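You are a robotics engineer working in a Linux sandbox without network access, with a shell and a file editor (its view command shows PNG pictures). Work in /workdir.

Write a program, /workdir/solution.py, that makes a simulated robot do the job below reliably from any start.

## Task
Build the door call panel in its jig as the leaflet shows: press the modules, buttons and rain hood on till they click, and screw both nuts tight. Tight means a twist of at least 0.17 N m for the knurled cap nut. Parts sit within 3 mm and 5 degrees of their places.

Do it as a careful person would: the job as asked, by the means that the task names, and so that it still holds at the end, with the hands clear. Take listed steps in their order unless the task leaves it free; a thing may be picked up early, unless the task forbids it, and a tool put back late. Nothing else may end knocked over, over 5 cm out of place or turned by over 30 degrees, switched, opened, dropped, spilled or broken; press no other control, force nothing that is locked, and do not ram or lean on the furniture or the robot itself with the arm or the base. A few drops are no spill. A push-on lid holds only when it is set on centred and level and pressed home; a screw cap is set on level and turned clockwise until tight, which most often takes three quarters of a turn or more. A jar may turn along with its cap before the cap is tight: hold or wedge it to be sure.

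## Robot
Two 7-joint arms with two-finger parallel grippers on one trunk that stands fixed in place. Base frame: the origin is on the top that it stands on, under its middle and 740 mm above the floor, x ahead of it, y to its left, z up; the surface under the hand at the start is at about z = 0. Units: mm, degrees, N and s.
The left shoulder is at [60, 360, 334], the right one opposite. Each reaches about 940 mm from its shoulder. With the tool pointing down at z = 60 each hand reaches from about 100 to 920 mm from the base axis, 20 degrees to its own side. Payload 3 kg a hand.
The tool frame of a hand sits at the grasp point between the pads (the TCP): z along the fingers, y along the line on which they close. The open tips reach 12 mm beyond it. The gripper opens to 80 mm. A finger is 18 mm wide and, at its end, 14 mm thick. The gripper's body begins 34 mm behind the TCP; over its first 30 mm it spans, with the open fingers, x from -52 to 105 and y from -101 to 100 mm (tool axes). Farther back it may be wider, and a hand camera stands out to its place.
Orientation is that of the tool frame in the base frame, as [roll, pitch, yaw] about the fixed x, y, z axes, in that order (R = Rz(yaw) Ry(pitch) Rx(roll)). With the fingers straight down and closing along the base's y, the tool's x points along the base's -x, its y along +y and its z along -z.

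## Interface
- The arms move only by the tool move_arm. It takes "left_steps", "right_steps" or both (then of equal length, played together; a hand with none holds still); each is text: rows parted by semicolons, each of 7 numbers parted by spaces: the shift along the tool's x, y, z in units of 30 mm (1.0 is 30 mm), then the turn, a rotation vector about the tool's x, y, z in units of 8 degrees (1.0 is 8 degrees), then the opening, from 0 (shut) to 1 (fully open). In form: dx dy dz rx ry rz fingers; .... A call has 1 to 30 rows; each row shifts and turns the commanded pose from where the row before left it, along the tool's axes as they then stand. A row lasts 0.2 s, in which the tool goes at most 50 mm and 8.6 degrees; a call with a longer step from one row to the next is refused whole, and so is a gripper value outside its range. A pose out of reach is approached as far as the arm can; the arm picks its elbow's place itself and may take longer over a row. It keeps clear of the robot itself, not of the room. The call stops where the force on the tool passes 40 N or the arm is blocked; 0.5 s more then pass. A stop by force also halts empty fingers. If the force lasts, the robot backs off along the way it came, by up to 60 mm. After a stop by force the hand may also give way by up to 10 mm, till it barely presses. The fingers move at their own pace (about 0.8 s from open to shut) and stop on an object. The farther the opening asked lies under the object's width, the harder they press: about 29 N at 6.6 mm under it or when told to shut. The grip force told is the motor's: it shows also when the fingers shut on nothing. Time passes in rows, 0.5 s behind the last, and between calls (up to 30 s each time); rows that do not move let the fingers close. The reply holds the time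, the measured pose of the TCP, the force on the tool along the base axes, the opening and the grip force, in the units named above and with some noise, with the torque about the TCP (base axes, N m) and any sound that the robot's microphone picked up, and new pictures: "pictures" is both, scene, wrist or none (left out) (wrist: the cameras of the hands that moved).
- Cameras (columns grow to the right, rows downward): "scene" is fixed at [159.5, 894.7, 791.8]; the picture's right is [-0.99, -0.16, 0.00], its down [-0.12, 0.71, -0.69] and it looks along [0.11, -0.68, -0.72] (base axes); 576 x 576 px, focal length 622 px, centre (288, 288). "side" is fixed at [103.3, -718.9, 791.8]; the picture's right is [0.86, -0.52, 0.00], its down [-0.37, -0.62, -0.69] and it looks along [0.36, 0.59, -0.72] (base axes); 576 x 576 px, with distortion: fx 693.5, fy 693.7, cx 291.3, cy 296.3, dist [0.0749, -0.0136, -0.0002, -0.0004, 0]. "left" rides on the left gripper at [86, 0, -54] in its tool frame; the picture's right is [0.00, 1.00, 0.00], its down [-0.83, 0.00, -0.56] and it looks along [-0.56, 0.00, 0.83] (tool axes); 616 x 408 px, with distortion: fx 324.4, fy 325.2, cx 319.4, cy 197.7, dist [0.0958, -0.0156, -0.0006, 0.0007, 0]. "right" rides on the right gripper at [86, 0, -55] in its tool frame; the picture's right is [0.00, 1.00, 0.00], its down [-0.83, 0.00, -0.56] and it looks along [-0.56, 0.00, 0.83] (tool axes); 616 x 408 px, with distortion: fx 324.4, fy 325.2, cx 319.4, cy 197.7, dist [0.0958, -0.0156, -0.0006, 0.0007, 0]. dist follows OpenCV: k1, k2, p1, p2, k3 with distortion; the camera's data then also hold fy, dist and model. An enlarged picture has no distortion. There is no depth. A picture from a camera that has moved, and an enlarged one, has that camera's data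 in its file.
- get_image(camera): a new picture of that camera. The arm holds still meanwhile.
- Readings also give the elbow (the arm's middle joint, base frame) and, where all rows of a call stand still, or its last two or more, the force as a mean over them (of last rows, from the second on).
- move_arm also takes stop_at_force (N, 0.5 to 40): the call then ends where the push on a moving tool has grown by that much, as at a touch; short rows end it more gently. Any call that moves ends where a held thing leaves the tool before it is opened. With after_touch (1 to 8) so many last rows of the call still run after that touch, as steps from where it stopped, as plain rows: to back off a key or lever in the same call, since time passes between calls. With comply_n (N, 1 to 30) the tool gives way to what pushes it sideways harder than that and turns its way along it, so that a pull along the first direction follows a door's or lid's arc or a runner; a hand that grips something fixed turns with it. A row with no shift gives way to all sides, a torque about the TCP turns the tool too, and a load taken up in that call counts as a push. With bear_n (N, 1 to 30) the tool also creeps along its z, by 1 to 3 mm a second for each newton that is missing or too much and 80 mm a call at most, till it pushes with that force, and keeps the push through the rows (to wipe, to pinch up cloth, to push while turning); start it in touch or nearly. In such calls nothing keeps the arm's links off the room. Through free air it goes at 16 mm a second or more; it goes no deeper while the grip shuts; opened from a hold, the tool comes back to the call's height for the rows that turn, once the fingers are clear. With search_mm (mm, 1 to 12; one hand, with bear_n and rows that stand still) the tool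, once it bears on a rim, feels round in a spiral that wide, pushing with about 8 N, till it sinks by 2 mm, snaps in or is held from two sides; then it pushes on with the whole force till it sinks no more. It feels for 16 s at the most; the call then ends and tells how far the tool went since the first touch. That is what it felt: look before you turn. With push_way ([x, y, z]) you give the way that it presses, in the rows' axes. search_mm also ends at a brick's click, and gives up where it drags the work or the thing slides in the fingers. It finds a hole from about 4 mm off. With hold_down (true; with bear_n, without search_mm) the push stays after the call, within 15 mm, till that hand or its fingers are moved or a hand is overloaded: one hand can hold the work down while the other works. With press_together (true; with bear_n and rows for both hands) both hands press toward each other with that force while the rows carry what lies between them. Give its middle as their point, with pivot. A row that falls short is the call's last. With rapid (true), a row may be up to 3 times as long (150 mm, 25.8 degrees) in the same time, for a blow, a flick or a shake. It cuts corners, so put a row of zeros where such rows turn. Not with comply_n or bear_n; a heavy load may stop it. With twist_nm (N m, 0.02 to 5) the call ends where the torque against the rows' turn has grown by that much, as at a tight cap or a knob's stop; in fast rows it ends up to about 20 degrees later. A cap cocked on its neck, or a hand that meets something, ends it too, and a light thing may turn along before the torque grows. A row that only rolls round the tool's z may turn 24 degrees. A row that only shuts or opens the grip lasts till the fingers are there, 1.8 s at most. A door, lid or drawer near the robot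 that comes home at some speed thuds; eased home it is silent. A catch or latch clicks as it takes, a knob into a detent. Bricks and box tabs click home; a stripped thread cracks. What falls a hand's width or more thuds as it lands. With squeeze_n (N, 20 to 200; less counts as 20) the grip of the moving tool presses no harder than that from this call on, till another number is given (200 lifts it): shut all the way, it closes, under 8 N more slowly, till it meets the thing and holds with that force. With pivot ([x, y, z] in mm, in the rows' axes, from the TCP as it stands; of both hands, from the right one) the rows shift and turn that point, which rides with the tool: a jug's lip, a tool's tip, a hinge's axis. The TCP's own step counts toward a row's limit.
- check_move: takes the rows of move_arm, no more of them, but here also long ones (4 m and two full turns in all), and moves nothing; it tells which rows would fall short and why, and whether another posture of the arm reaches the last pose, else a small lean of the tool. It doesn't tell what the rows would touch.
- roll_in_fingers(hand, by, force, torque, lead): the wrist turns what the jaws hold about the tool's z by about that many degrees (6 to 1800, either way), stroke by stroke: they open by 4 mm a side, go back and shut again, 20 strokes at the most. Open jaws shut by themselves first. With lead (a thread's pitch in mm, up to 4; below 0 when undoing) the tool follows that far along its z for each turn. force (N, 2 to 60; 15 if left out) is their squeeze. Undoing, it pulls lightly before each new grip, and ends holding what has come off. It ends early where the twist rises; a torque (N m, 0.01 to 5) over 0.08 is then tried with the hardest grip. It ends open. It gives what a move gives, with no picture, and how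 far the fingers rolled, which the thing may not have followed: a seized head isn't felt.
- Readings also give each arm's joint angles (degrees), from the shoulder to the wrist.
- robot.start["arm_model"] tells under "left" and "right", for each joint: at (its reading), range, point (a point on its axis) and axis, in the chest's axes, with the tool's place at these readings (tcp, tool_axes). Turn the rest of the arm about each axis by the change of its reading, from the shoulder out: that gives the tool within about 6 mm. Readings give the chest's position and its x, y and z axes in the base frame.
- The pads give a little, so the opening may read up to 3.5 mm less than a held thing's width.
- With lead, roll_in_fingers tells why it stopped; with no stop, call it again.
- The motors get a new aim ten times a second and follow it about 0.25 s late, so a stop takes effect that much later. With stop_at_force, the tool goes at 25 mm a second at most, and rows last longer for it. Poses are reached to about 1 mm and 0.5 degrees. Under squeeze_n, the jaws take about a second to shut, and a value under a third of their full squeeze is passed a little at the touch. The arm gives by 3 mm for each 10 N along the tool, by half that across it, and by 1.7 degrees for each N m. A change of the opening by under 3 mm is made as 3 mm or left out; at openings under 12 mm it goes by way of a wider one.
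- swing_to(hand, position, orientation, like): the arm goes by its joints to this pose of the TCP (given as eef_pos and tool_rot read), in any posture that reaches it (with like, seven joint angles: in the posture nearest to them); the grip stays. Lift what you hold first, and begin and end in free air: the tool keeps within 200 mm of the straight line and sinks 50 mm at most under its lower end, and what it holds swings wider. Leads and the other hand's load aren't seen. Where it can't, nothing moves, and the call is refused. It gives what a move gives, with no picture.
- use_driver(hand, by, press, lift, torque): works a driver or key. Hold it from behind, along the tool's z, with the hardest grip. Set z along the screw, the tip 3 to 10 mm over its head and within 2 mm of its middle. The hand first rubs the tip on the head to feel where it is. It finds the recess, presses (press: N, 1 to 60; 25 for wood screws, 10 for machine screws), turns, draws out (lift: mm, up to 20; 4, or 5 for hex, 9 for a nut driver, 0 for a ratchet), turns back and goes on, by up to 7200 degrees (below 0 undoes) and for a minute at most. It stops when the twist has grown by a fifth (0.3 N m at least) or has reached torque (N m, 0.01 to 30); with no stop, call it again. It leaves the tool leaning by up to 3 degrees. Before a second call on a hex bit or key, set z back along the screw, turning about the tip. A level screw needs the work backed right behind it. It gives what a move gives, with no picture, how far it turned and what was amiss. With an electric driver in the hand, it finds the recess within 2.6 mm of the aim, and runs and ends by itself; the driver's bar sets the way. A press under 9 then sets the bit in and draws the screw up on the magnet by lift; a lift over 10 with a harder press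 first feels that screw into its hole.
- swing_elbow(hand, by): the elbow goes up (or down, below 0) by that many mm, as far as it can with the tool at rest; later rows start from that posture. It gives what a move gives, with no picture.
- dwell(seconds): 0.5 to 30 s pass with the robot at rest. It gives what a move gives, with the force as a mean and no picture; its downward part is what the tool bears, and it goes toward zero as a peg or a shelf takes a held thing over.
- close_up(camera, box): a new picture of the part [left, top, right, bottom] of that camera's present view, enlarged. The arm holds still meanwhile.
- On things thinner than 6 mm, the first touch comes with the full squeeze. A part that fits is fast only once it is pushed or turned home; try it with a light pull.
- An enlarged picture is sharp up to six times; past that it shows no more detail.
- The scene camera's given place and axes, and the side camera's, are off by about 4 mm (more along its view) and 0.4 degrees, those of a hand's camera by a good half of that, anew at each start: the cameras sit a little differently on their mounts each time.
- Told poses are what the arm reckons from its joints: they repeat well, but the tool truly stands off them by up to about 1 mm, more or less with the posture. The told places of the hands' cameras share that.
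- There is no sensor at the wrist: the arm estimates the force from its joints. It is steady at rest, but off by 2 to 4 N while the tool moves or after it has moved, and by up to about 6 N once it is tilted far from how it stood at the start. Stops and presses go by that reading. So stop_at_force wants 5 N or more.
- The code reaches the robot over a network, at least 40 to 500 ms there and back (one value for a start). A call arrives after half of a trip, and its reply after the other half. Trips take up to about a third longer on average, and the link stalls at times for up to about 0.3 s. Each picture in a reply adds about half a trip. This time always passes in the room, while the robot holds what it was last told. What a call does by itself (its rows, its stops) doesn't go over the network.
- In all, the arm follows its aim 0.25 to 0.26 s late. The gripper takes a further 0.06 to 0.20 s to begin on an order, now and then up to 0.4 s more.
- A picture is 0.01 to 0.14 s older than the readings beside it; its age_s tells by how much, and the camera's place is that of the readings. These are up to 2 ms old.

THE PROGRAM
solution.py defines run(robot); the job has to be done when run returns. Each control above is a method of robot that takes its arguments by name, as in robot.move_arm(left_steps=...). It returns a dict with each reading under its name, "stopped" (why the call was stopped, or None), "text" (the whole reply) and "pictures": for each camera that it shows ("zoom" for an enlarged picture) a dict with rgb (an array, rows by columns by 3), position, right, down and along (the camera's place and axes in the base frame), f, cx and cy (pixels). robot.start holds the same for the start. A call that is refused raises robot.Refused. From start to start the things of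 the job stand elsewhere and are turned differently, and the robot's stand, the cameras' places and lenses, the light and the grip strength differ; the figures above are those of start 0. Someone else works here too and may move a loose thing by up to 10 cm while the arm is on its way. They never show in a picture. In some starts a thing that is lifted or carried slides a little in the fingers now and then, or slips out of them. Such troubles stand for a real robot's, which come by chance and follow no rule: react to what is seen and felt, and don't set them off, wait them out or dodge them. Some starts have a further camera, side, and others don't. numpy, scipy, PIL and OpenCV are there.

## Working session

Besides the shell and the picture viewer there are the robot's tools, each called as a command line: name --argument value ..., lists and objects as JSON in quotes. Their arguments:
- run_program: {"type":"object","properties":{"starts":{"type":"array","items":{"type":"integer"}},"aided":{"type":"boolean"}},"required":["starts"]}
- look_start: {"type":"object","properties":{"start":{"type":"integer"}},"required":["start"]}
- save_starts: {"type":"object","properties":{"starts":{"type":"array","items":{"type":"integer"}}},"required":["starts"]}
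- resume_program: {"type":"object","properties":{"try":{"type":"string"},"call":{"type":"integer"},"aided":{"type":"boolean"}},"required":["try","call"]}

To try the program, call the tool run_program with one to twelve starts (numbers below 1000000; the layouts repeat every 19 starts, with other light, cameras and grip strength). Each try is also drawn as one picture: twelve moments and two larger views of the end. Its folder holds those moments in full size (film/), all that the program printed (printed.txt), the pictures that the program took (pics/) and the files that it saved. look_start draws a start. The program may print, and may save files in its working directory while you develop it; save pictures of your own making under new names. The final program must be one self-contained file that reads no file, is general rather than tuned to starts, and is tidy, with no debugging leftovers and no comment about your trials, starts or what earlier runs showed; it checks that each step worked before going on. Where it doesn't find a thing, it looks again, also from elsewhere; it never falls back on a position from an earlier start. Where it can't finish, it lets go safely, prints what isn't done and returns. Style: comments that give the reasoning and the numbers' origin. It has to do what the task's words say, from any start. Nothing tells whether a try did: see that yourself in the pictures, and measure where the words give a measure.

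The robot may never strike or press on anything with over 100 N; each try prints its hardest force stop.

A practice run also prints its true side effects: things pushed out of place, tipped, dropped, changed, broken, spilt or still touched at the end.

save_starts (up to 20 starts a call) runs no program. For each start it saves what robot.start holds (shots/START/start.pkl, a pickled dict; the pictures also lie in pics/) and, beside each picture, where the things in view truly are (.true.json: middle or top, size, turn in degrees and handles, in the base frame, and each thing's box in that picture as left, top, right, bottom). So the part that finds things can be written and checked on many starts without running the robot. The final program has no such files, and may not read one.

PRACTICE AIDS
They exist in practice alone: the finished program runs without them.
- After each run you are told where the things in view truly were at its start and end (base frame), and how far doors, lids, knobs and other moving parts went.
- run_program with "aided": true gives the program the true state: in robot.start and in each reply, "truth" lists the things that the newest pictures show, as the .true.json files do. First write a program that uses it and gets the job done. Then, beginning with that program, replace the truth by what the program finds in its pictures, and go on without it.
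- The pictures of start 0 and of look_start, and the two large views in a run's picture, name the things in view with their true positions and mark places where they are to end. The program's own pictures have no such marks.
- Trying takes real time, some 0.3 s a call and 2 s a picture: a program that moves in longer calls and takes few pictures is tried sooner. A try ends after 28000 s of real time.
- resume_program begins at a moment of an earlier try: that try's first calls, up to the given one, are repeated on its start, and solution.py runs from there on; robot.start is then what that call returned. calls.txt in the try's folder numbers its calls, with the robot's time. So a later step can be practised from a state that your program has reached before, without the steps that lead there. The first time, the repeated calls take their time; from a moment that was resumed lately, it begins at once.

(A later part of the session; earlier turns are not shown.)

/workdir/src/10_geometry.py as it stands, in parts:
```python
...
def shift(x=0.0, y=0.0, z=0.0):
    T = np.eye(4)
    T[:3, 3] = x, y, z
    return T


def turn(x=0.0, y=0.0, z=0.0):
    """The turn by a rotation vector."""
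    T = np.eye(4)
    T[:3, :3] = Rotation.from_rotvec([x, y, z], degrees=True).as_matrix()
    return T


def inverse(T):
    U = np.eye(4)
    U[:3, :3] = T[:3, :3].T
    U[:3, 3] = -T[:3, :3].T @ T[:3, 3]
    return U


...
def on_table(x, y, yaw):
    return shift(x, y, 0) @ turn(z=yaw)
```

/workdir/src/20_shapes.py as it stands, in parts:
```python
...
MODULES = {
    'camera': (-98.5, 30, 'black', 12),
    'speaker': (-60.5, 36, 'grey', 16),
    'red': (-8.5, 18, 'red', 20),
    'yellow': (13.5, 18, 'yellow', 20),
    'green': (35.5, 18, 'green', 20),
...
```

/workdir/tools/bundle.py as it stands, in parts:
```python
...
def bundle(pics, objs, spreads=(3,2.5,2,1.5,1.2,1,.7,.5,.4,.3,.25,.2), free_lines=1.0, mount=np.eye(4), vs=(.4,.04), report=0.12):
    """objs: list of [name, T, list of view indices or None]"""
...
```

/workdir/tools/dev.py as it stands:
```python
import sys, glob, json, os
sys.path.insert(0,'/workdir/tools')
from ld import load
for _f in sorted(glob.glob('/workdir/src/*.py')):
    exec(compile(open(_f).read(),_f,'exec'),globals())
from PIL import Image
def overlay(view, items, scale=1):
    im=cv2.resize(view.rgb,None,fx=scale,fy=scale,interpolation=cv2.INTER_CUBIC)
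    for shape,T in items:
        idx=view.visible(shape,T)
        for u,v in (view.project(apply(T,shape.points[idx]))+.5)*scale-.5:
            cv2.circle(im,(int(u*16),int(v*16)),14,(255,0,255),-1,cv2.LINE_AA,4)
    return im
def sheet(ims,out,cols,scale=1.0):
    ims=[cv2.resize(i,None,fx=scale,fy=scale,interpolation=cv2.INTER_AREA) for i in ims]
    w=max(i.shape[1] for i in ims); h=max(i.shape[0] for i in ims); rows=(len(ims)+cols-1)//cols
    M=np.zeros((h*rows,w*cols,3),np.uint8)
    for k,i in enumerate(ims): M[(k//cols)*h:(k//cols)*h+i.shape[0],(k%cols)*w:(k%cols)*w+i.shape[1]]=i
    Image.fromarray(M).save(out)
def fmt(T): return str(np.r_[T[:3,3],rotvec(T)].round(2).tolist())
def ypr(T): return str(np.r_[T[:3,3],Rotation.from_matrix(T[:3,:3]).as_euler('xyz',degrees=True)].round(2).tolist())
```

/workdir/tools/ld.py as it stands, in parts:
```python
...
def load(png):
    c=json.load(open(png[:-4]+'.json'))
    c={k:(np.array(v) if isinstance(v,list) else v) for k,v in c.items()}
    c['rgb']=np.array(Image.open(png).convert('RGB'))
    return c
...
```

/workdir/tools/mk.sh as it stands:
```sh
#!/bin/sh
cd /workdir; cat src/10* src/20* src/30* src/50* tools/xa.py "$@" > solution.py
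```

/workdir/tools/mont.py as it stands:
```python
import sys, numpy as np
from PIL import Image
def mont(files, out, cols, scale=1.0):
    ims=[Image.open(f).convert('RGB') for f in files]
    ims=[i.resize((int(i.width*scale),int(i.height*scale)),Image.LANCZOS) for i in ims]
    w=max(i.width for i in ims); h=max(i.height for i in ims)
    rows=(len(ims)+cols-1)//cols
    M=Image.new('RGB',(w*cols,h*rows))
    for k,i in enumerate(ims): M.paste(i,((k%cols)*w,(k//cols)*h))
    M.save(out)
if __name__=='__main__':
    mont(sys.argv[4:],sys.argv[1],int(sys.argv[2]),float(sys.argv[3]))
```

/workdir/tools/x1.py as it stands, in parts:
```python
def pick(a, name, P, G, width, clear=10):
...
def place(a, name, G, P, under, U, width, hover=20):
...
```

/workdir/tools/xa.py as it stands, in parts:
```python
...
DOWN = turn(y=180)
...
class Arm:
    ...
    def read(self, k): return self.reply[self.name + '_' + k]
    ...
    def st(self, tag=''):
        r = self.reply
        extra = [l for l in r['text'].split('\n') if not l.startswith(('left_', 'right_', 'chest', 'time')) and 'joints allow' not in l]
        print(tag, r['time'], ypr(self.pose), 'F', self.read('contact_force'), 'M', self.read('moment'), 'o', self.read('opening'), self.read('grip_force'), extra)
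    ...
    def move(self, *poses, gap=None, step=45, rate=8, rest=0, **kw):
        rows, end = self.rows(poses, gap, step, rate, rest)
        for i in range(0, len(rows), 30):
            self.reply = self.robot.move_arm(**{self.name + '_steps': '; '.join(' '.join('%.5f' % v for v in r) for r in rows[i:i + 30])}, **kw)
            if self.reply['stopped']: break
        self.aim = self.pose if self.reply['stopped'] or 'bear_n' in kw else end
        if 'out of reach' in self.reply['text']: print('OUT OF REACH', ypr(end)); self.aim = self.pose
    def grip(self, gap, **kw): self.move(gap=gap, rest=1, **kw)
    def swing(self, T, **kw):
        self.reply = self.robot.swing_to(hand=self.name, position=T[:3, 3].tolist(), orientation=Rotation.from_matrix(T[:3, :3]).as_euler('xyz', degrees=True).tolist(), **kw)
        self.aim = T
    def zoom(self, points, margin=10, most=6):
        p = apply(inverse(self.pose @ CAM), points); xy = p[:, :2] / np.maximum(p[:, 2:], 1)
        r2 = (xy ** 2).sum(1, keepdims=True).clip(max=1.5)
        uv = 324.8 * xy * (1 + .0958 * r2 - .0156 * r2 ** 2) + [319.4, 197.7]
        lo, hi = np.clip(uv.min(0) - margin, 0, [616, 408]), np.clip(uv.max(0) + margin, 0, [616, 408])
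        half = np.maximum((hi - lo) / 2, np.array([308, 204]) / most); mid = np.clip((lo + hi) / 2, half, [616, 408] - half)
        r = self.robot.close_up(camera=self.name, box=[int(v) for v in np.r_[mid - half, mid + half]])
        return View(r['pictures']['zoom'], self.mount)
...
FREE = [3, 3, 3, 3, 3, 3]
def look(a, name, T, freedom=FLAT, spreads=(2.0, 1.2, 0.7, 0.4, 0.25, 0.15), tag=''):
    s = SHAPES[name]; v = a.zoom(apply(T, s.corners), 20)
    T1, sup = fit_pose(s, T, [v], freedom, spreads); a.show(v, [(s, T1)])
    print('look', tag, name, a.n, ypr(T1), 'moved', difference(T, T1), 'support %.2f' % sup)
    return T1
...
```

```bash
cd /workdir && cut -c1-210 runs/010_start18/printed.txt; ls runs/010_start18; python tools/mont.py view/a.png 4 0.62 runs/010_start18/or0[1-9].png runs/010_start18/or1[0-9].png runs/010_start18/or2[0-8].png
```

```text
mount [1.87, -0.68, 0.46, 0.27, -0.29, 0.07] thing [254.69, 48.29, 1.8, -0.06, 0.02, -89.86] own [0.09 0.36 0.17 0.03 0.01 0.01] sd [0.26 0.35 0.48 0.05 0.06 0.09 0.17 0.17 0.5  0.04 0.04 0.09]
look  backplate 6 [343.46, 39.0, 2.39, -0.15, -0.07, -95.65] moved [-1.54 -2.    2.39 -0.06  0.15  0.35] support 0.70
at grasp 33.5 [343.2, 38.9, 23.8, 179.9, -0.1, -95.5] F [0.8, -1.4, -1.1] M [0.32, -0.02, 0.18] o 60.0 0.1 []
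shut 35.3 [343.6, 38.9, 23.8, -180.0, -0.1, -95.5] F [0.8, -1.1, -1.1] M [0.29, -0.08, 0.26] o 47.4 37.9 []
lifted 36.8 [343.1, 39.0, 103.7, 179.9, -0.2, -95.5] F [-0.3, -1.0, -3.7] M [0.18, -0.09, 0.02] o 47.4 37.2 []
look held backplate 7 [342.43, 38.75, 82.84, 0.61, -0.37, -95.7] moved [-0.49 -0.32  0.55 -0.28 -0.84 -0.04] support 0.80
hover 39.9 [255.5, 48.9, 50.4, 179.4, 0.3, -89.7] F [0.7, -1.7, -1.7] M [0.28, 0.06, 0.03] o 47.4 38.2 []
look held backplate 8 [254.48, 48.97, 29.26, -0.47, 0.13, -89.88] moved [-0.2   0.2  -0.28  0.    0.58  0.02] support 0.87
down 42.1 [255.6, 48.3, 36.0, 179.4, 0.4, -89.7] F [-0.3, -1.0, -2.2] M [0.18, 0.01, 0.13] o 47.4 37.6 ["stopped in row 5 (right hand): the force on the tool changed by as much as was asked; the commanded pose 
part vs place [-0.13  0.12  5.06  0.21  0.41 -0.02]
open 43.2 [255.5, 48.4, 36.1, 179.5, 0.5, -89.7] F [-0.3, -0.6, -0.7] M [0.2, 0.02, 0.1] o 60.3 0.1 []
look placed backplate 9 [254.77, 50.3, 12.04, -0.74, -0.8, -89.84] moved [ 0.07  2.01  2.23 -0.82  0.67  0.02] support 0.72
look  board 10 [321.16, 327.71, 2.03, 0.03, 0.16, -50.93] moved [-0.84 -1.29  2.03  0.14  0.08  0.07] support 0.81
at grasp 53.1 [302.8, 350.3, 21.9, -179.9, 0.2, -50.9] F [0.1, -0.9, -0.5] M [0.06, -0.06, 0.08] o 48.3 0.0 []
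shut 54.5 [302.8, 350.4, 22.0, -179.9, 0.2, -50.9] F [0.1, -0.7, -0.5] M [0.07, -0.07, 0.08] o 27.0 37.7 []
lifted 56.0 [302.2, 350.6, 101.9, -179.9, 0.2, -50.9] F [-0.2, -1.1, -1.8] M [0.17, -0.06, 0.04] o 27.0 38.1 []
look held board 11 [319.38, 327.35, 82.57, -0.44, 0.1, -50.49] moved [-1.17 -0.57  0.64 -0.34  0.32  0.44] support 0.61
hover 60.6 [256.3, 79.4, 59.6, 179.6, -0.5, -89.9] F [-0.3, 0.2, -2.2] M [0.08, -0.09, 0.15] o 27.0 37.9 []
look held board 12 [255.8, 49.45, 40.61, -0.16, -0.63, -89.57] moved [ 0.94 -0.83 -0.03 -0.03 -0.78 -0.07] support 0.62
down 62.6 [256.3, 79.6, 46.9, 179.6, -0.3, -90.1] F [0.3, -2.6, 0.3] M [0.38, 0.06, 0.17] o 27.0 37.8 ["stopped in row 5 (right hand): the force on the tool changed by as much as was asked; the commanded pose n
part vs place [ 0.81 -0.71  6.77  0.37 -0.58  0.07]
open 63.8 [256.4, 79.7, 46.9, 179.1, -0.4, -90.0] F [0.1, -0.3, -1.6] M [0.11, -0.02, 0.12] o 40.2 0.1 []
look placed board 13 [255.68, 47.71, 23.87, 1.37, -0.35, -89.81] moved [ 0.8  -2.71  2.83  0.46 -2.1   0.05] support 0.79
look  speaker 14 [361.84, -208.7, 1.83, -0.0, 0.02, 60.16] moved [-1.16 -1.7   1.83 -0.02  0.01  0.16] support 0.64
at grasp 72.4 [361.8, -208.4, 24.1, -179.9, -0.1, -119.8] F [-0.5, -1.3, -1.0] M [0.15, -0.19, 0.13] o 50.1 0.1 []
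shut 74.2 [361.7, -208.4, 23.9, -179.9, -0.1, -119.8] F [-0.5, -1.5, -1.0] M [0.19, -0.22, 0.14] o 29.3 38.6 []
lifted 75.8 [361.5, -209.1, 103.3, -179.9, -0.1, -119.8] F [0.3, -0.6, -3.9] M [0.09, -0.02, -0.15] o 29.3 37.6 []
look held speaker 15 [360.86, -209.7, 83.37, -0.35, 0.46, 60.1] moved [-0.78 -0.3   2.15 -0.56 -0.08 -0.05] support 0.64
hover 80.5 [255.3, 109.0, 65.0, -178.9, 0.2, -89.9] F [0.4, -0.6, -1.6] M [0.1, -0.04, 0.15] o 29.3 38.3 []
look held speaker 16 [254.75, 107.7, 44.66, -1.25, 0.16, 90.04] moved [-0.64 -0.57 -0.41  0.    0.1   0.04] support 0.61
down 82.8 [255.9, 109.7, 46.9, -179.0, 0.2, -89.9] F [0.2, -1.1, 1.3] M [0.06, -0.08, 0.07] o 29.3 38.1 ["stopped in row 5 (right hand): the force on the tool changed by as much as was asked; the commanded pose
part vs place [-0.13  0.18  1.46  0.19  0.22 -0.15]
open 83.9 [255.8, 109.6, 46.6, -179.0, 0.2, -89.9] F [-0.5, -0.5, -0.5] M [0.04, -0.08, 0.06] o 42.2 0.0 []
look placed speaker 17 [255.04, 108.6, 26.63, -0.18, 0.64, 89.91] moved [-0.4   0.38  1.53 -0.29  1.19 -0.29] support 0.77
over 88.9 [254.3, 108.4, 71.0, -178.5, -0.5, -89.4] F [0.2, -0.9, -1.4] M [0.12, -0.03, 0.08] o 0.0 29.5 []
pressed 91.0 [253.6, 108.5, 59.9, -178.7, -0.3, -89.4] F [-0.6, -6.4, 21.7] M [0.01, 0.08, 0.18] o 0.0 29.4 ['heard: snap']
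look pressed speaker 18 [254.06, 108.2, 25.41, -0.17, 0.87, 89.98] moved [-1.38 -0.02  0.31 -0.52  1.2  -0.22] support 0.73
look  reader 19 [486.89, -111.2, 1.91, -0.01, 0.03, -38.61] moved [-2.11 -1.2   1.91  0.01  0.03  0.39] support 0.63
at grasp 100.0 [487.5, -111.2, 23.8, -179.9, 0.1, 141.3] F [1.1, -0.1, -1.0] M [0.09, 0.13, 0.13] o 50.2 0.2 []
shut 101.4 [487.5, -111.1, 23.7, -179.9, 0.1, 141.4] F [0.7, -0.4, -0.9] M [0.08, -0.01, 0.16] o 29.1 38.0 []
lifted 102.9 [487.0, -111.3, 103.7, -179.9, 0.1, 141.3] F [0.2, -1.0, -2.2] M [0.23, -0.03, 0.01] o 29.1 37.8 []
look held reader 20 [485.53, -112.09, 82.71, -0.07, 0.15, -38.7] moved [-0.85 -0.69  0.8   0.03  0.13  0.01] support 0.64
hover 107.7 [253.4, -44.0, 66.6, -178.5, -0.1, -89.9] F [-0.2, -0.8, -2.2] M [0.21, -0.14, 0.2] o 29.1 38.0 []
look held reader 21 [253.23, -46.75, 45.69, -1.64, 0.13, 90.01] moved [-2.22 -2.03  0.03  0.22 -0.17 -0.09] support 0.60
down 110.1 [255.6, -42.6, 47.6, -178.6, -0.1, -89.9] F [-0.1, -0.2, -0.1] M [0.08, -0.12, 0.06] o 29.1 37.6 ["stopped in row 5 (right hand): the force on the tool changed by as much as was asked; the commanded 
part vs place [-0.56 -0.57  0.66  0.21 -0.17 -0.18]
open 111.4 [255.6, -42.6, 47.5, -178.6, -0.1, -89.9] F [-0.1, -0.2, -2.1] M [0.07, -0.14, 0.07] o 42.1 0.0 []
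look placed reader 22 [255.33, -45.73, 26.63, -0.3, 0.4, 89.85] moved [-0.63 -0.95  0.6  -0.05  1.07 -0.34] support 0.76
over 116.4 [255.4, -44.6, 72.9, -178.5, -0.2, -89.9] F [0.2, -1.7, -1.8] M [0.26, -0.04, 0.06] o 0.0 29.4 []
pressed 118.7 [254.6, -43.0, 60.6, -178.9, -0.5, -89.8] F [0.8, 0.0, -1.0] M [0.1, -0.11, 0.06] o 0.0 28.8 ['heard: snap', "stopped in row 7 (right hand): the force on the tool changed by as much as was asked; 
look pressed reader 23 [255.11, -44.59, 25.64, -0.38, 0.32, 89.9] moved [-0.84  0.19 -0.39  0.03  0.99 -0.29] support 0.76
look  camera 24 [459.36, -261.77, 1.68, -0.01, 0.04, 107.99] moved [-0.64 -1.77  1.68 -0.04 -0.02 -0.01] support 0.65
at grasp 127.1 [459.0, -261.9, 23.6, 180.0, -0.1, -72.1] F [-0.3, -0.5, -1.3] M [0.09, -0.2, 0.18] o 49.8 0.1 []
shut 128.5 [459.0, -261.8, 23.5, 180.0, -0.1, -72.1] F [-0.4, -0.6, -1.4] M [0.09, -0.21, 0.18] o 29.3 38.2 []
lifted 130.0 [458.8, -261.9, 103.6, 180.0, -0.1, -72.1] F [-0.8, -1.8, -2.1] M [0.19, -0.13, -0.11] o 29.3 38.4 []
look held camera 25 [457.75, -263.08, 82.92, 0.02, -0.37, 107.85] moved [-1.41 -1.21  1.14  0.38  0.15 -0.14] support 0.62
hover 135.2 [255.5, 147.7, 65.2, -178.6, -0.6, -89.8] F [-0.7, 0.0, -2.5] M [0.07, -0.2, 0.16] o 29.3 38.0 []
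look held camera 26 [255.11, 146.34, 44.75, -1.34, 0.53, 90.26] moved [ 0.46 -0.38  0.24 -0.4   0.04  0.1 ] support 0.63
down 137.5 [256.4, 147.3, 46.5, -178.6, -0.7, -89.7] F [-0.5, -1.0, -0.6] M [0.06, -0.1, 0.13] o 29.3 38.2 ["stopped in row 5 (right hand): the force on the tool changed by as much as was asked; the commanded p
part vs place [ 0.69 -0.32  1.18 -0.28  0.03  0.17]
open 138.6 [256.3, 147.2, 46.4, -178.7, -0.7, -89.7] F [-0.5, -1.0, -1.9] M [0.06, -0.11, 0.13] o 42.2 0.1 []
look placed camera 27 [255.48, 148.28, 25.05, 0.0, -2.17, 90.1] moved [ 0.17  2.06  0.18  2.52  1.38 -0.07] support 0.57
over 143.6 [252.7, 146.5, 71.7, -178.7, -0.1, -89.8] F [-1.0, -1.0, -0.2] M [0.18, -0.23, 0.12] o 0.0 29.5 []
pressed 145.7 [252.4, 146.9, 59.7, -179.0, 0.0, -89.8] F [-4.1, -6.9, 20.2] M [-0.06, 0.13, 0.14] o 0.0 29.7 ['heard: snap']
look pressed camera 28 [254.55, 146.88, 24.5, -0.35, 0.14, 90.13] moved [-0.77  0.66 -0.37  0.2   1.02 -0.07] support 0.61
calls.txt
film
film.png
or01.png
or02.png
or03.png
or04.png
or05.png
or06.png
or07.png
or08.png
or09.png
or10.png
or11.png
or12.png
or13.png
or14.png
or15.png
or16.png
or17.png
or18.png
or19.png
or20.png
or21.png
or22.png
or23.png
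or24.png
or25.png
or26.png
or27.png
or28.png
pics
printed.txt
solution.py
```

View /workdir/view/a.png

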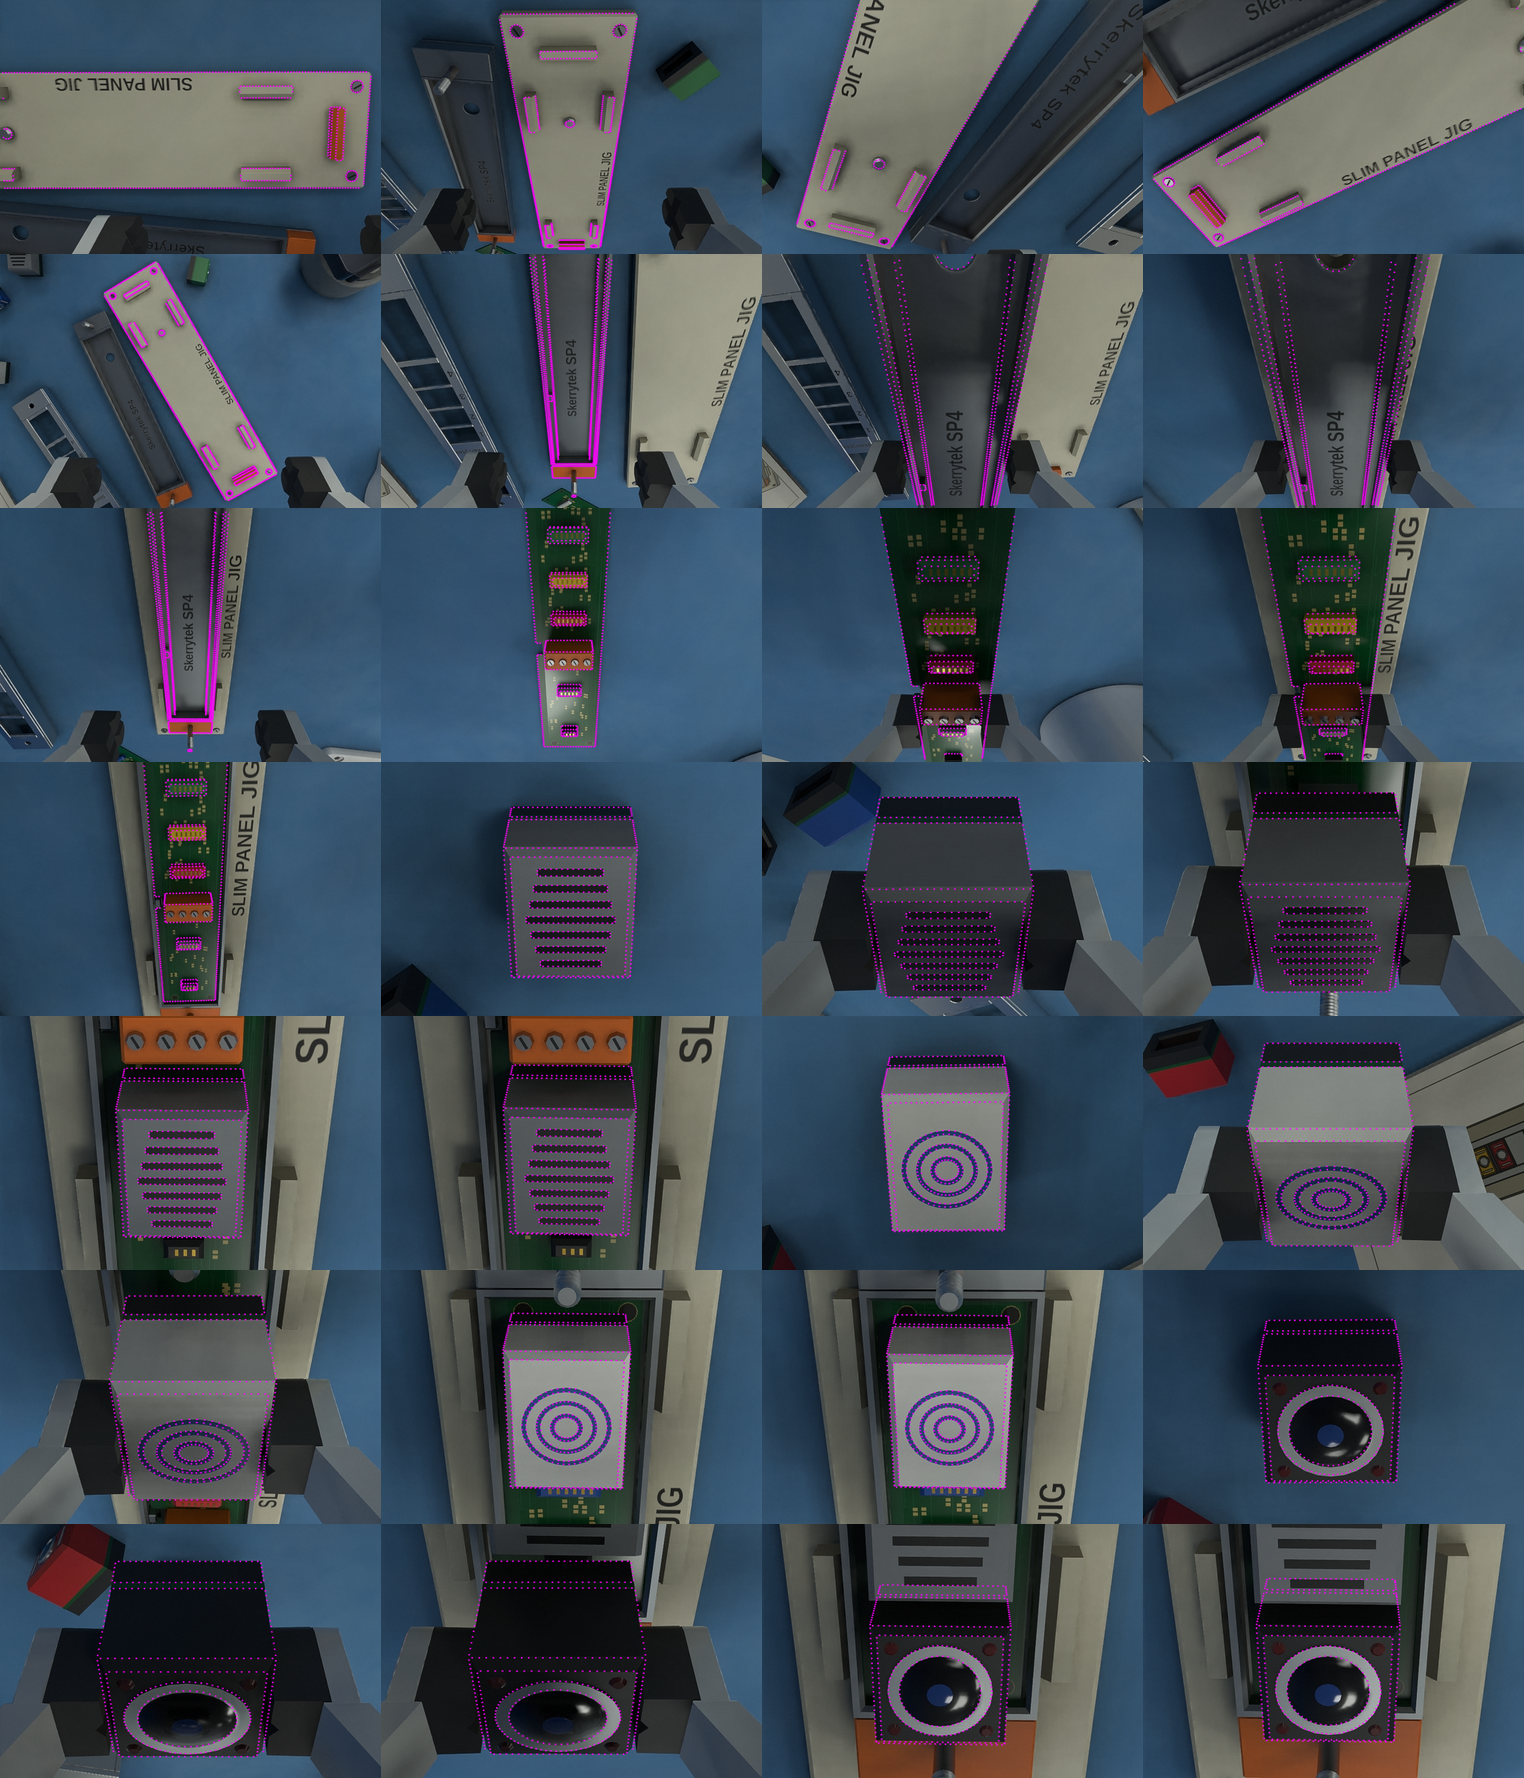

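```bash
cd /workdir && ls runs/010_start18/pics | grep zoom.png | tr '\n' ' '; cat > tools/b3.py <<'E'
from bundle import *
np.set_printoptions(precision=2, suppress=True, linewidth=170)
F=sorted(glob.glob('/workdir/runs/010_start18/pics/*zoom.png')); P=[load(f) for f in F]
sel=[1,2,3,4,5,6,10,14,19,24]
pics=[P[i-1] for i in sel]
objs=[['jig',shift(0,0,1)@on_table(254.7,48.3,-89.9),[0,1,2,3,4,5]],['backplate',shift(0,0,1)@on_table(343.5,39,-95.7),[0,1,2,3,4,5]],['fascia',shift(0,0,1)@on_table(455,89.5,-89),[2,4,5]],
['board',shift(0,0,1)@on_table(321.2,327.7,-50.9),[6]],['speaker',shift(0,0,1)@on_table(361.8,-208.7,60.2),[7]],['reader',shift(0,0,1)@on_table(486.9,-111.2,-38.6),[8]],['camera',shift(0,0,1)@on_table(459.4,-261.8,108),[9]]]
v,m,o,s=bundle(pics,objs,free_lines=0.01,report=9,mount=shift(1.87,-.68,.46)@turn(.27,-.29,.07))
E
python tools/b3.py | grep -v '^ '
```

```text
006_zoom.png 009_zoom.png 012_zoom.png 014_zoom.png 017_zoom.png 020_zoom.png 026_zoom.png 030_zoom.png 035_zoom.png 039_zoom.png 045_zoom.png 048_zoom.png 053_zoom.png 057_zoom.png 063_zoom.png 067_zoom.png 072_zoom.png 078_zoom.png 082_zoom.png 088_zoom.png 091_zoom.png 096_zoom.png 102_zoom.png 106_zoom.png 112_zoom.png 115_zoom.png 120_zoom.png 126_zoom.png mount [1.64, -1.56, 1.42, 0.1, -0.26, 0.09] view dev rms [0.18 0.32 0.27 0.04 0.04 0.01]
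jig [254.72, 48.1, 1.43, -0.07, 0.02, -89.86]
backplate [343.79, 39.26, 1.45, 0.23, 0.11, -95.61]
fascia [455.35, 89.05, 0.62, 0.24, 0.26, -88.42]
board [321.13, 327.88, 1.19, 0.15, 0.29, -50.92]
speaker [361.67, -209.23, 1.88, -0.03, 0.17, 60.14]
reader [486.66, -111.18, 1.68, 0.0, 0.05, -38.62]
camera [459.56, -262.01, 1.65, -0.02, 0.09, 107.97]
== backplate support 0.67
== board support 0.82
== camera support 0.86
== fascia support 0.54
== jig support 0.83
== reader support 0.77
== speaker support 0.84
```

```bash
cd /workdir && tail -5 runs/010_start18/calls.txt; python - <<'E'
s=open('tools/x1.py').read()
open('tools/xb.py','w').write(s[:s.index('def run')]+'''
def press(a, T, name, h=25):
    a.grip(0)
    top = T @ shift(0, 0, h + 12) @ DOWN
    a.move(shift(0, 0, 10) @ top, step=20)
    a.move(shift(0, 0, -8) @ top, step=1.5, stop_at_force=30); a.st('pressed')
    a.move(shift(0, 0, 70) @ top, step=20, gap=60)

def touch(a, x, y, z, yaw, tag):
    top = shift(x, y, z + 12) @ turn(z=yaw) @ DOWN
    a.swing(shift(0, 0, 70) @ top); a.grip(0)
    a.move(shift(0, 0, 5) @ top, step=20)
    a.move(rest=10, bear_n=6); a.st('touch ' + tag)
    a.move(shift(0, 0, 70) @ top, step=20)
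''')
E
cat > tools/x2.py <<'E'

def run(robot):
    L, R = Arm(robot, 'left'), Arm(robot, 'right')
    R.mount = shift(1.64, -1.56, 1.42) @ turn(.1, -.26, .09)
    D = shift(0, 0, 21) @ on_table(255, 49.3, -89.9)
    touch(R, 330, -60, 0, 90, 'table'); touch(R, 380, 200, 0, 90, 'table')
    touch(R, 255, 49 - 162, 10, 0, 'jig')
    touch(R, 255, 49 - 92.5, 47, 90, 'reader')
    spot = np.array([400, -60])
    for name, x, y, yaw in (('yellow', 432, -330, 47), ('red', 487, -194, -22), ('blue', 431, -190, 97), ('green', 173, -79, 138)):
        P = on_table(x, y, yaw) @ shift(0, 0, 9) @ turn(y=90) @ shift(0, 0, -13)
        G = shift(-7, 0, 13) @ turn(y=-90) @ DOWN
        if (P @ G)[0, 0] > 0.5: G = G @ turn(z=180)
        G = pick(R, name, P, G, 30, 8)
        P = on_table(*spot, 180) @ shift(0, 0, 9) @ turn(y=90) @ shift(0, 0, -13)
        R.swing(shift(0, 0, 80) @ P @ G); R.move(shift(0, 0, 10) @ P @ G); R.move(shift(0, 0, -3) @ P @ G, step=2, stop_at_force=6); R.st('put')
        R.grip(50); R.move(shift(0, 0, 80) @ R.aim)
        P = look(R, name, P)
        G = shift(-8, 0, 19) @ turn(y=-43) @ DOWN
        R.swing(shift(0, 0, 100) @ P @ G); R.move(shift(0, 0, 20) @ P @ G); R.move(P @ G, step=8); R.st('leaned')
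        R.grip(0); R.st('shut'); G = inverse(P) @ R.pose
        R.move(shift(0, 0, 40) @ R.aim)
        U = on_table(*spot, 180)
        T = U @ shift(9, 0, 0) @ turn(y=11) @ shift(-9, 0, 0) @ G
        R.move(shift(0, 0, 40) @ T); R.st('turned')
        look(R, name, R.pose @ inverse(G), FREE, tag='held')
        R.move(shift(0, 0, 8) @ T); R.move(shift(0, 0, -3) @ T, step=1.5, stop_at_force=6); R.st('put')
        R.grip(50); R.move(shift(0, 0, 80) @ R.aim)
        G = pick(R, name, U, shift(0, 0, 24) @ turn(z=180) @ DOWN, 30)
        T = D @ shift(MODULES[name][0], 0, 1.6)
        M = place(R, name, G, T, 'board', D, 30, hover=30)
        press(R, T @ turn(z=180), name)
        look(R, name, T, FREE, tag='pressed')
E
tools/mk.sh tools/xb.py tools/x2.py
```

```text
99 142.1 s move_arm
100 143.6 s move_arm
101 145.7 s move_arm
102 147.3 s move_arm
103 147.5 s close_up
```

resume_program --try "010_start18" --call 102 --aided true

```text
start 18: the program ran to its end; ended at 451 s after 200 calls; force stops 1, the hardest at 145 N; side effects: none; picture: runs/011_start18/film.png
truly, at the start (base frame, mm): panel backplate middle [345.0, 41.0, 21.0], turned -96.0 degrees; long bus board middle [322.0, 329.0, 9.0], turned -51.0 degrees; panel fascia middle [456.0, 91.0, 10.0], turned -89.0 degrees; camera module middle [460.0, -260.0, 13.0], turned 108.0 degrees; speaker module middle [363.0, -207.0, 13.0], turned 60.0 degrees; red flat button middle [487.0, -194.0, 9.0], turned -22.0 degrees; yellow flat button middle [432.0, -330.0, 9.0], turned 47.0 degrees; green flat button middle [173.0, -79.0, 9.0], turned 138.0 degrees; blue flat button middle [431.0, -190.0, 9.0], turned 97.0 degrees; reader module middle [489.0, -110.0, 13.0], turned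 141.0 degrees; knurled cap nut middle [279.0, -226.0, 7.0], turned -1.0 degrees; knurled cap nut middle [359.0, -431.0, 7.0], turned 85.0 degrees; rain hood middle [70.0, -211.0, 17.0], turned 42.0 degrees; leaflet middle [666.0, 24.0, 133.0], turned -93.0 degrees; sealed screw tub middle [696.0, -450.0, 32.0], turned -86.0 degrees
truly, at the end (base frame, mm): panel backplate middle [257.0, 51.0, 31.0], turned -90.0 degrees; long bus board middle [257.0, 51.0, 29.0], turned -90.0 degrees; panel fascia middle [456.0, 91.0, 10.0], turned -89.0 degrees; camera module middle [256.0, 149.0, 35.0], turned 90.0 degrees; speaker module middle [256.0, 111.0, 35.0], turned 90.0 degrees; red flat button middle [256.0, 59.0, 35.0], turned 90.0 degrees; yellow flat button middle [257.0, 37.0, 35.0], turned 89.0 degrees; green flat button middle [257.0, 15.0, 35.0], turned 91.0 degrees; blue flat button middle [257.0, -7.0, 35.0], turned 90.0 degrees; reader module middle [257.0, -42.0, 35.0], turned -90.0 degrees; knurled cap nut middle [359.0, -431.0, 7.0], turned 85.0 degrees; rain hood middle [70.0, -211.0, 17.0], turned 42.0 degrees; leaflet middle [666.0, 24.0, 133.0], turned -93.0 degrees
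 so far: 1, the hardest at 145 N']
look held green 31 [399.03, -61.34, 41.19, -0.68, 11.59, 179.81] moved [-0.52 -1.27 -0.61  0.36 -0.69 -0.03] support 0.72
put 417.3 [403.6, -60.2, 23.6, -179.7, 32.1, 0.4] F [0.4, -0.9, 1.0] M [0.03, -0.14, 0.18] o 29.3 38.0 ['stops so far: 1, the hardest at 145 N', "stopped in row 8 (right hand): the force on the tool changed by as much as was asked; the commanded pose now lies on the row's line, as far along as the tool got"]
look  green 32 [397.13, -62.2, 0.24, 0.0, -0.03, -179.75] moved [-2.87 -2.2   0.24 -0.    0.03  0.25] support 0.69
at grasp 428.4 [396.8, -62.0, 23.9, 179.9, 0.1, -179.8] F [0.2, -1.7, -0.5] M [0.18, -0.1, 0.18] o 50.2 0.1 ['stops so far: 1, the hardest at 145 N']
shut 430.2 [396.7, -62.1, 24.0, 179.9, 0.1, -179.8] F [0.3, -1.7, -0.5] M [0.17, -0.1, 0.18] o 29.1 37.9 ['stops so far: 1, the hardest at 145 N']
lifted 431.8 [397.3, -62.4, 104.3, -180.0, 0.1, -179.8] F [0.4, -1.1, -1.7] M [0.09, -0.13, 0.11] o 29.1 38.1 ['stops so far: 1, the hardest at 145 N']
look held green 33 [397.44, -63.86, 80.98, -0.01, -0.25, -179.66] moved [-0.29 -1.31  0.44  0.12  0.22  0.09] support 0.58
hover 436.1 [253.3, 13.9, 76.1, -180.0, 0.3, -90.2] F [-0.5, -1.5, -1.7] M [0.19, -0.13, 0.11] o 29.1 38.0 ['stops so far: 1, the hardest at 145 N']
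look held green 34 [252.95, 12.0, 53.05, 0.56, -0.25, -90.52] moved [-1.8  -2.1   0.27 -0.21 -0.57 -0.46] support 0.57
down 438.6 [254.7, 14.9, 51.0, 179.4, 0.6, -89.7] F [0.7, -1.8, 0.1] M [0.19, 0.01, 0.11] o 29.1 38.6 ['stops so far: 1, the hardest at 145 N', "stopped in row 7 (right hand): the force on the tool changed by as much as was asked; the commanded pose now lies on the row's line, as far along as the tool got"]
part vs place [-0.94 -0.68  5.34  0.05  0.04 -0.12]
open 439.9 [254.6, 14.8, 50.9, 179.4, 0.6, -89.7] F [1.0, -1.3, -1.6] M [0.21, 0.02, 0.11] o 42.1 0.0 ['stops so far: 1, the hardest at 145 N']
look placed green 35 [254.96, 17.55, 23.95, -0.49, 9.1, -88.71] moved [-0.1   3.75  1.35  9.09  0.6   1.23] support 0.43
pressed 448.6 [256.0, 14.3, 59.4, -179.9, -0.1, -89.9] F [0.9, -1.3, -1.3] M [0.2, 0.08, 0.09] o 0.0 27.3 ['heard: snap', 'stops so far: 1, the hardest at 145 N', "stopped in row 13 (right hand): the force on the tool changed by as much as was asked; the commanded pose now lies on the row's line, as far along as the tool got"]
look pressed green 36 [255.04, 19.83, 22.81, -0.94, 12.91, -89.2] moved [-0.03  6.03  0.21 12.9   1.04  0.8 ] support 0.42
```

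```bash
cd /workdir && sed -e "s/'stops so far[^']*'/S/; s/the force on the tool changed.*/force/" runs/011_start18/printed.txt | cut -c1-250 | head -64; python tools/mont.py view/a.png 5 0.5 runs/011_start18/or*.png
```

```text
touch table 154.7 [330.2, -59.4, 13.9, 179.2, -0.3, -90.3] F [-0.5, 0.2, 6.2] M [0.06, 0.43, -0.13] o 0.0 30.3 []
touch table 163.7 [380.2, 200.1, 12.1, 180.0, 0.0, -90.0] F [-2.0, -3.8, 4.8] M [0.12, -0.11, 0.14] o 0.0 29.2 []
touch jig 173.8 [254.9, -113.3, 30.0, 179.8, -0.1, 179.9] F [-2.8, -0.9, 7.1] M [0.21, -0.18, 0.09] o 0.0 0.0 [S]
touch reader 183.0 [255.1, -43.5, 59.7, 179.9, -0.1, -90.1] F [-0.7, -2.4, 5.7] M [0.14, 0.01, 0.2] o 0.0 0.1 [S]
look  yellow 1 [421.91, -341.21, 9.45, -177.34, 89.99, -129.88] moved [-1.22 -1.7   0.45 -0.01  0.01  0.46] support 0.71
at grasp 191.9 [431.0, -332.0, 16.1, 179.9, -0.2, -132.7] F [-0.5, -0.4, -0.4] M [0.06, -0.08, 0.13] o 45.4 0.1 [S]
shut 193.7 [430.9, -331.9, 16.2, 179.9, -0.2, -132.7] F [-0.5, -0.5, -0.4] M [0.07, -0.08, 0.13] o 29.6 38.5 [S]
lifted 195.2 [430.0, -331.9, 96.3, 179.9, -0.2, -132.8] F [-0.6, -1.3, -1.7] M [0.12, -0.15, 0.02] o 29.6 37.5 [S]
look held yellow 2 [421.73, -341.83, 90.32, 176.16, 89.52, -136.23] moved [ 0.74 -0.64  0.77 -0.32  0.34  0.25] support 0.73
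put 201.5 [400.2, -60.5, 16.2, 179.9, 0.1, -0.3] F [-0.7, -0.5, -1.5] M [0.1, -0.08, 0.11] o 29.6 37.9 [S, "stopped in row 7 (right hand): force
look  yellow 3 [411.02, -61.71, 9.62, -42.59, 90.0, 137.33] moved [-1.98 -1.71  0.62  0.    0.   -0.08] support 0.69
leaned 209.7 [391.5, -61.7, 17.4, -179.8, -47.1, -0.3] F [-0.4, -0.8, -2.1] M [0.22, -0.37, 0.09] o 49.6 0.1 [S]
shut 211.0 [391.4, -61.8, 17.3, -179.8, -47.1, -0.2] F [-0.3, -0.7, -1.9] M [0.23, -0.36, 0.08] o 29.3 37.8 [S]
turned 214.7 [403.0, -59.3, 63.0, 179.9, 31.7, -0.4] F [0.0, -1.1, -0.4] M [0.14, -0.05, 0.01] o 29.3 38.3 [S]
look held yellow 4 [398.47, -61.59, 41.88, -0.22, 11.74, 179.62] moved [-0.81 -2.37 -0.38  0.35 -0.54 -0.11] support 0.77
put 218.3 [403.7, -59.1, 23.0, -180.0, 31.7, -0.4] F [1.7, -2.3, 1.3] M [0.35, 0.09, 0.07] o 29.3 38.2 [S, "stopped in row 8 (right hand): force
look  yellow 5 [399.98, -61.59, 0.29, 0.0, -0.02, 179.86] moved [-0.02 -1.59  0.29 -0.    0.02 -0.14] support 0.71
at grasp 229.4 [400.0, -61.8, 24.4, 179.9, -0.1, 180.0] F [0.4, -1.0, -0.9] M [0.18, -0.09, 0.33] o 50.2 0.0 [S]
shut 230.7 [399.9, -61.8, 24.3, 179.9, -0.1, 180.0] F [0.3, -1.1, -0.8] M [0.17, -0.1, 0.33] o 29.1 37.9 [S]
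lifted 232.3 [399.6, -61.8, 104.1, 179.9, -0.1, 180.0] F [-1.5, -0.9, -1.8] M [0.17, -0.23, -0.02] o 29.1 38.4 [S]
look held yellow 6 [399.29, -63.39, 81.02, -0.05, -0.23, -179.88] moved [-0.39 -1.8   0.93  0.06  0.21  0.26] support 0.61
hover 236.3 [253.7, 36.6, 75.3, 179.9, 0.2, -90.0] F [-0.6, -0.5, -1.5] M [0.12, 0.0, 0.18] o 29.1 37.8 [S]
look held yellow 7 [253.02, 34.87, 52.13, 0.26, -0.17, -90.01] moved [-2.27 -1.53 -0.08 -0.24 -0.31 -0.14] support 0.63
down 238.9 [254.9, 37.2, 50.6, 179.9, 0.1, -90.0] F [-0.1, -0.4, -1.6] M [-0.05, -0.11, 0.17] o 29.1 37.8 [S, "stopped in row 7 (right hand): force
part vs place [-0.8  -0.37  4.84 -0.27 -0.26 -0.11]
open 240.2 [254.9, 37.2, 50.6, 179.9, 0.1, -90.0] F [-0.2, -0.1, -1.5] M [-0.05, -0.12, 0.16] o 42.1 0.1 [S]
look placed yellow 8 [255.33, 34.59, 24.28, 0.1, -0.59, -90.75] moved [ 0.31 -1.21  1.68 -0.59 -0.1  -0.85] support 0.71
pressed 248.3 [255.5, 36.0, 59.5, 180.0, 0.1, -89.9] F [-3.1, -6.6, 19.5] M [-0.19, 0.15, 0.24] o 0.0 29.1 ['heard: snap', S]
look pressed yellow 9 [255.23, 34.5, 23.21, 0.09, -0.39, -90.64] moved [ 0.21 -1.3   0.61 -0.39 -0.09 -0.74] support 0.70
look  red 10 [473.22, -191.25, 9.48, -168.0, 89.99, 170.23] moved [-1.72 -2.12  0.48  0.    0.01  0.22] support 0.75
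at grasp 256.7 [485.6, -196.1, 15.9, 180.0, 0.0, 158.0] F [-0.8, 0.2, -0.9] M [0.1, -0.03, 0.2] o 46.4 0.1 [S]
shut 258.3 [485.2, -195.7, 16.1, 180.0, 0.0, 158.0] F [-0.7, 0.2, -0.9] M [0.13, 0.0, 0.15] o 29.6 38.3 [S]
lifted 259.8 [484.4, -196.3, 95.9, 180.0, 0.0, 158.0] F [-0.2, -1.0, -2.5] M [0.15, 0.01, 0.01] o 29.6 38.1 [S]
look held red 11 [471.65, -193.2, 89.16, 179.5, 89.67, 157.98] moved [-0.78 -1.35 -0.12  0.12  0.3   0.25] support 0.75
put 267.8 [399.9, -62.3, 16.5, 180.0, 0.2, -0.5] F [0.5, -0.4, -0.4] M [-0.08, 0.07, 0.19] o 29.6 38.1 [S, "stopped in row 7 (right hand): force
look  red 12 [412.23, -63.8, 9.49, -163.74, 90.0, 15.75] moved [-0.77 -3.8   0.49  0.   -0.   -0.51] support 0.73
leaned 275.8 [392.9, -63.7, 17.1, 180.0, -46.8, -0.7] F [-0.6, 0.2, -3.0] M [0.03, -0.35, 0.02] o 49.6 0.1 [S]
shut 277.6 [392.9, -63.7, 17.2, 180.0, -46.8, -0.7] F [-0.6, 0.1, -2.8] M [0.03, -0.36, 0.03] o 29.3 38.0 [S]
turned 281.3 [403.0, -59.7, 62.5, -179.8, 32.2, -0.1] F [0.3, -2.2, -0.6] M [0.19, 0.02, -0.02] o 29.3 38.2 [S]
look held red 13 [398.19, -61.49, 41.77, -0.38, 11.48, 179.58] moved [-0.93 -1.99 -0.29  0.01 -0.48 -0.18] support 0.76
put 284.8 [403.2, -60.0, 23.0, -179.9, 32.0, -0.1] F [1.1, -0.5, 0.9] M [0.14, 0.08, 0.21] o 29.3 37.6 [S, "stopped in row 7 (right hand): force
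look  red 14 [398.73, -62.13, 0.27, 0.0, -0.03, -179.81] moved [-1.27 -2.13  0.27 -0.    0.03  0.19] support 0.71
at grasp 295.8 [398.8, -62.2, 24.0, -180.0, 0.0, -179.8] F [-0.7, -0.1, -0.4] M [0.02, -0.07, 0.24] o 50.2 0.0 [S]
shut 297.1 [398.7, -62.3, 24.1, -180.0, 0.0, -179.8] F [-0.6, -0.2, -0.3] M [0.02, -0.07, 0.24] o 29.1 38.6 [S]
lifted 298.6 [398.1, -62.4, 104.3, -180.0, 0.0, -179.8] F [0.4, -1.6, -2.4] M [0.2, -0.04, 0.11] o 29.1 37.7 [S]
look held red 15 [397.65, -64.05, 81.11, -0.13, -0.23, -179.33] moved [-0.48 -1.81  0.64  0.14  0.2   0.48] support 0.61
hover 302.6 [253.6, 58.4, 75.8, -179.9, 0.3, -90.6] F [0.0, -0.9, -0.7] M [0.15, -0.06, 0.23] o 29.1 37.7 [S]
look held red 16 [252.92, 57.16, 53.01, 0.24, -0.03, -90.31] moved [-2.36 -0.89  0.39 -0.11 -0.27 -0.18] support 0.59
down 305.1 [255.3, 58.5, 49.8, -180.0, 0.3, -90.1] F [-0.9, -1.1, 1.0] M [0.06, -0.13, 0.21] o 29.1 38.1 [S, "stopped in row 7 (right hand): force
part vs place [-0.39 -0.55  4.41 -0.03 -0.14  0.09]
open 306.3 [255.3, 58.5, 49.8, -180.0, 0.3, -90.1] F [-0.9, -0.9, 0.0] M [0.07, -0.14, 0.2] o 42.1 0.0 [S]
look placed red 17 [255.3, 61.58, 24.5, 0.22, 9.97, -90.06] moved [ 0.31  3.78  1.9   9.97 -0.21 -0.18] support 0.41
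pressed 314.4 [254.9, 58.8, 59.4, -179.9, 0.1, -90.0] F [-2.5, -4.1, 17.6] M [-0.11, 0.0, 0.25] o 0.0 29.4 ['heard: snap', S]
look pressed red 18 [255.13, 63.36, 23.14, -0.56, 12.79, -90.24] moved [ 0.14  5.56  0.54 12.79  0.55 -0.28] support 0.43
look  blue 19 [431.49, -203.59, 9.56, -174.51, 89.99, -76.82] moved [-1.1  -0.69  0.56 -0.01 -0.    0.69] support 0.67
at grasp 322.2 [429.3, -190.9, 16.3, -179.9, -0.2, -82.5] F [0.0, -0.2, -2.1] M [0.09, -0.16, 0.2] o 45.6 0.1 [S]
shut 323.5 [429.3, -191.0, 16.5, -179.9, -0.2, -82.4] F [0.0, -0.2, -2.0] M [0.1, -0.15, 0.2] o 29.6 38.1 [S]
lifted 325.0 [429.2, -191.3, 96.4, -179.9, -0.2, -82.5] F [0.1, -0.2, -2.7] M [0.06, -0.05, 0.09] o 29.6 37.8 [S]
look held blue 20 [430.16, -204.41, 89.14, -175.06, 89.58, -77.3] moved [-1.21 -0.52 -0.32 -0.4  -0.09  0.18] support 0.77
put 330.9 [400.1, -58.5, 16.6, 179.9, 0.3, -0.4] F [-0.8, -1.0, -0.5] M [0.09, -0.19, 0.23] o 29.6 38.7 [S, "stopped in row 7 (right hand): force
look  blue 21 [410.69, -59.98, 9.43, -173.13, 89.99, 6.67] moved [-2.31  0.02  0.43  0.   -0.01 -0.2 ] support 0.71
leaned 339.1 [391.1, -60.0, 17.2, 179.7, -46.9, -0.1] F [0.2, 0.5, -3.0] M [0.04, -0.31, 0.09] o 49.6 0.0 [S]
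shut 340.4 [391.2, -59.9, 17.3, 179.7, -46.9, -0.1] F [0.2, 0.3, -2.8] M [0.06, -0.3, 0.12] o 29.3 38.0 [S]
turned 344.1 [403.2, -60.2, 63.2, 180.0, 32.2, 0.0] F [-0.2, -1.5, -0.1] M [0.08, -0.13, 0.02] o 29.3 37.5 [S]
```

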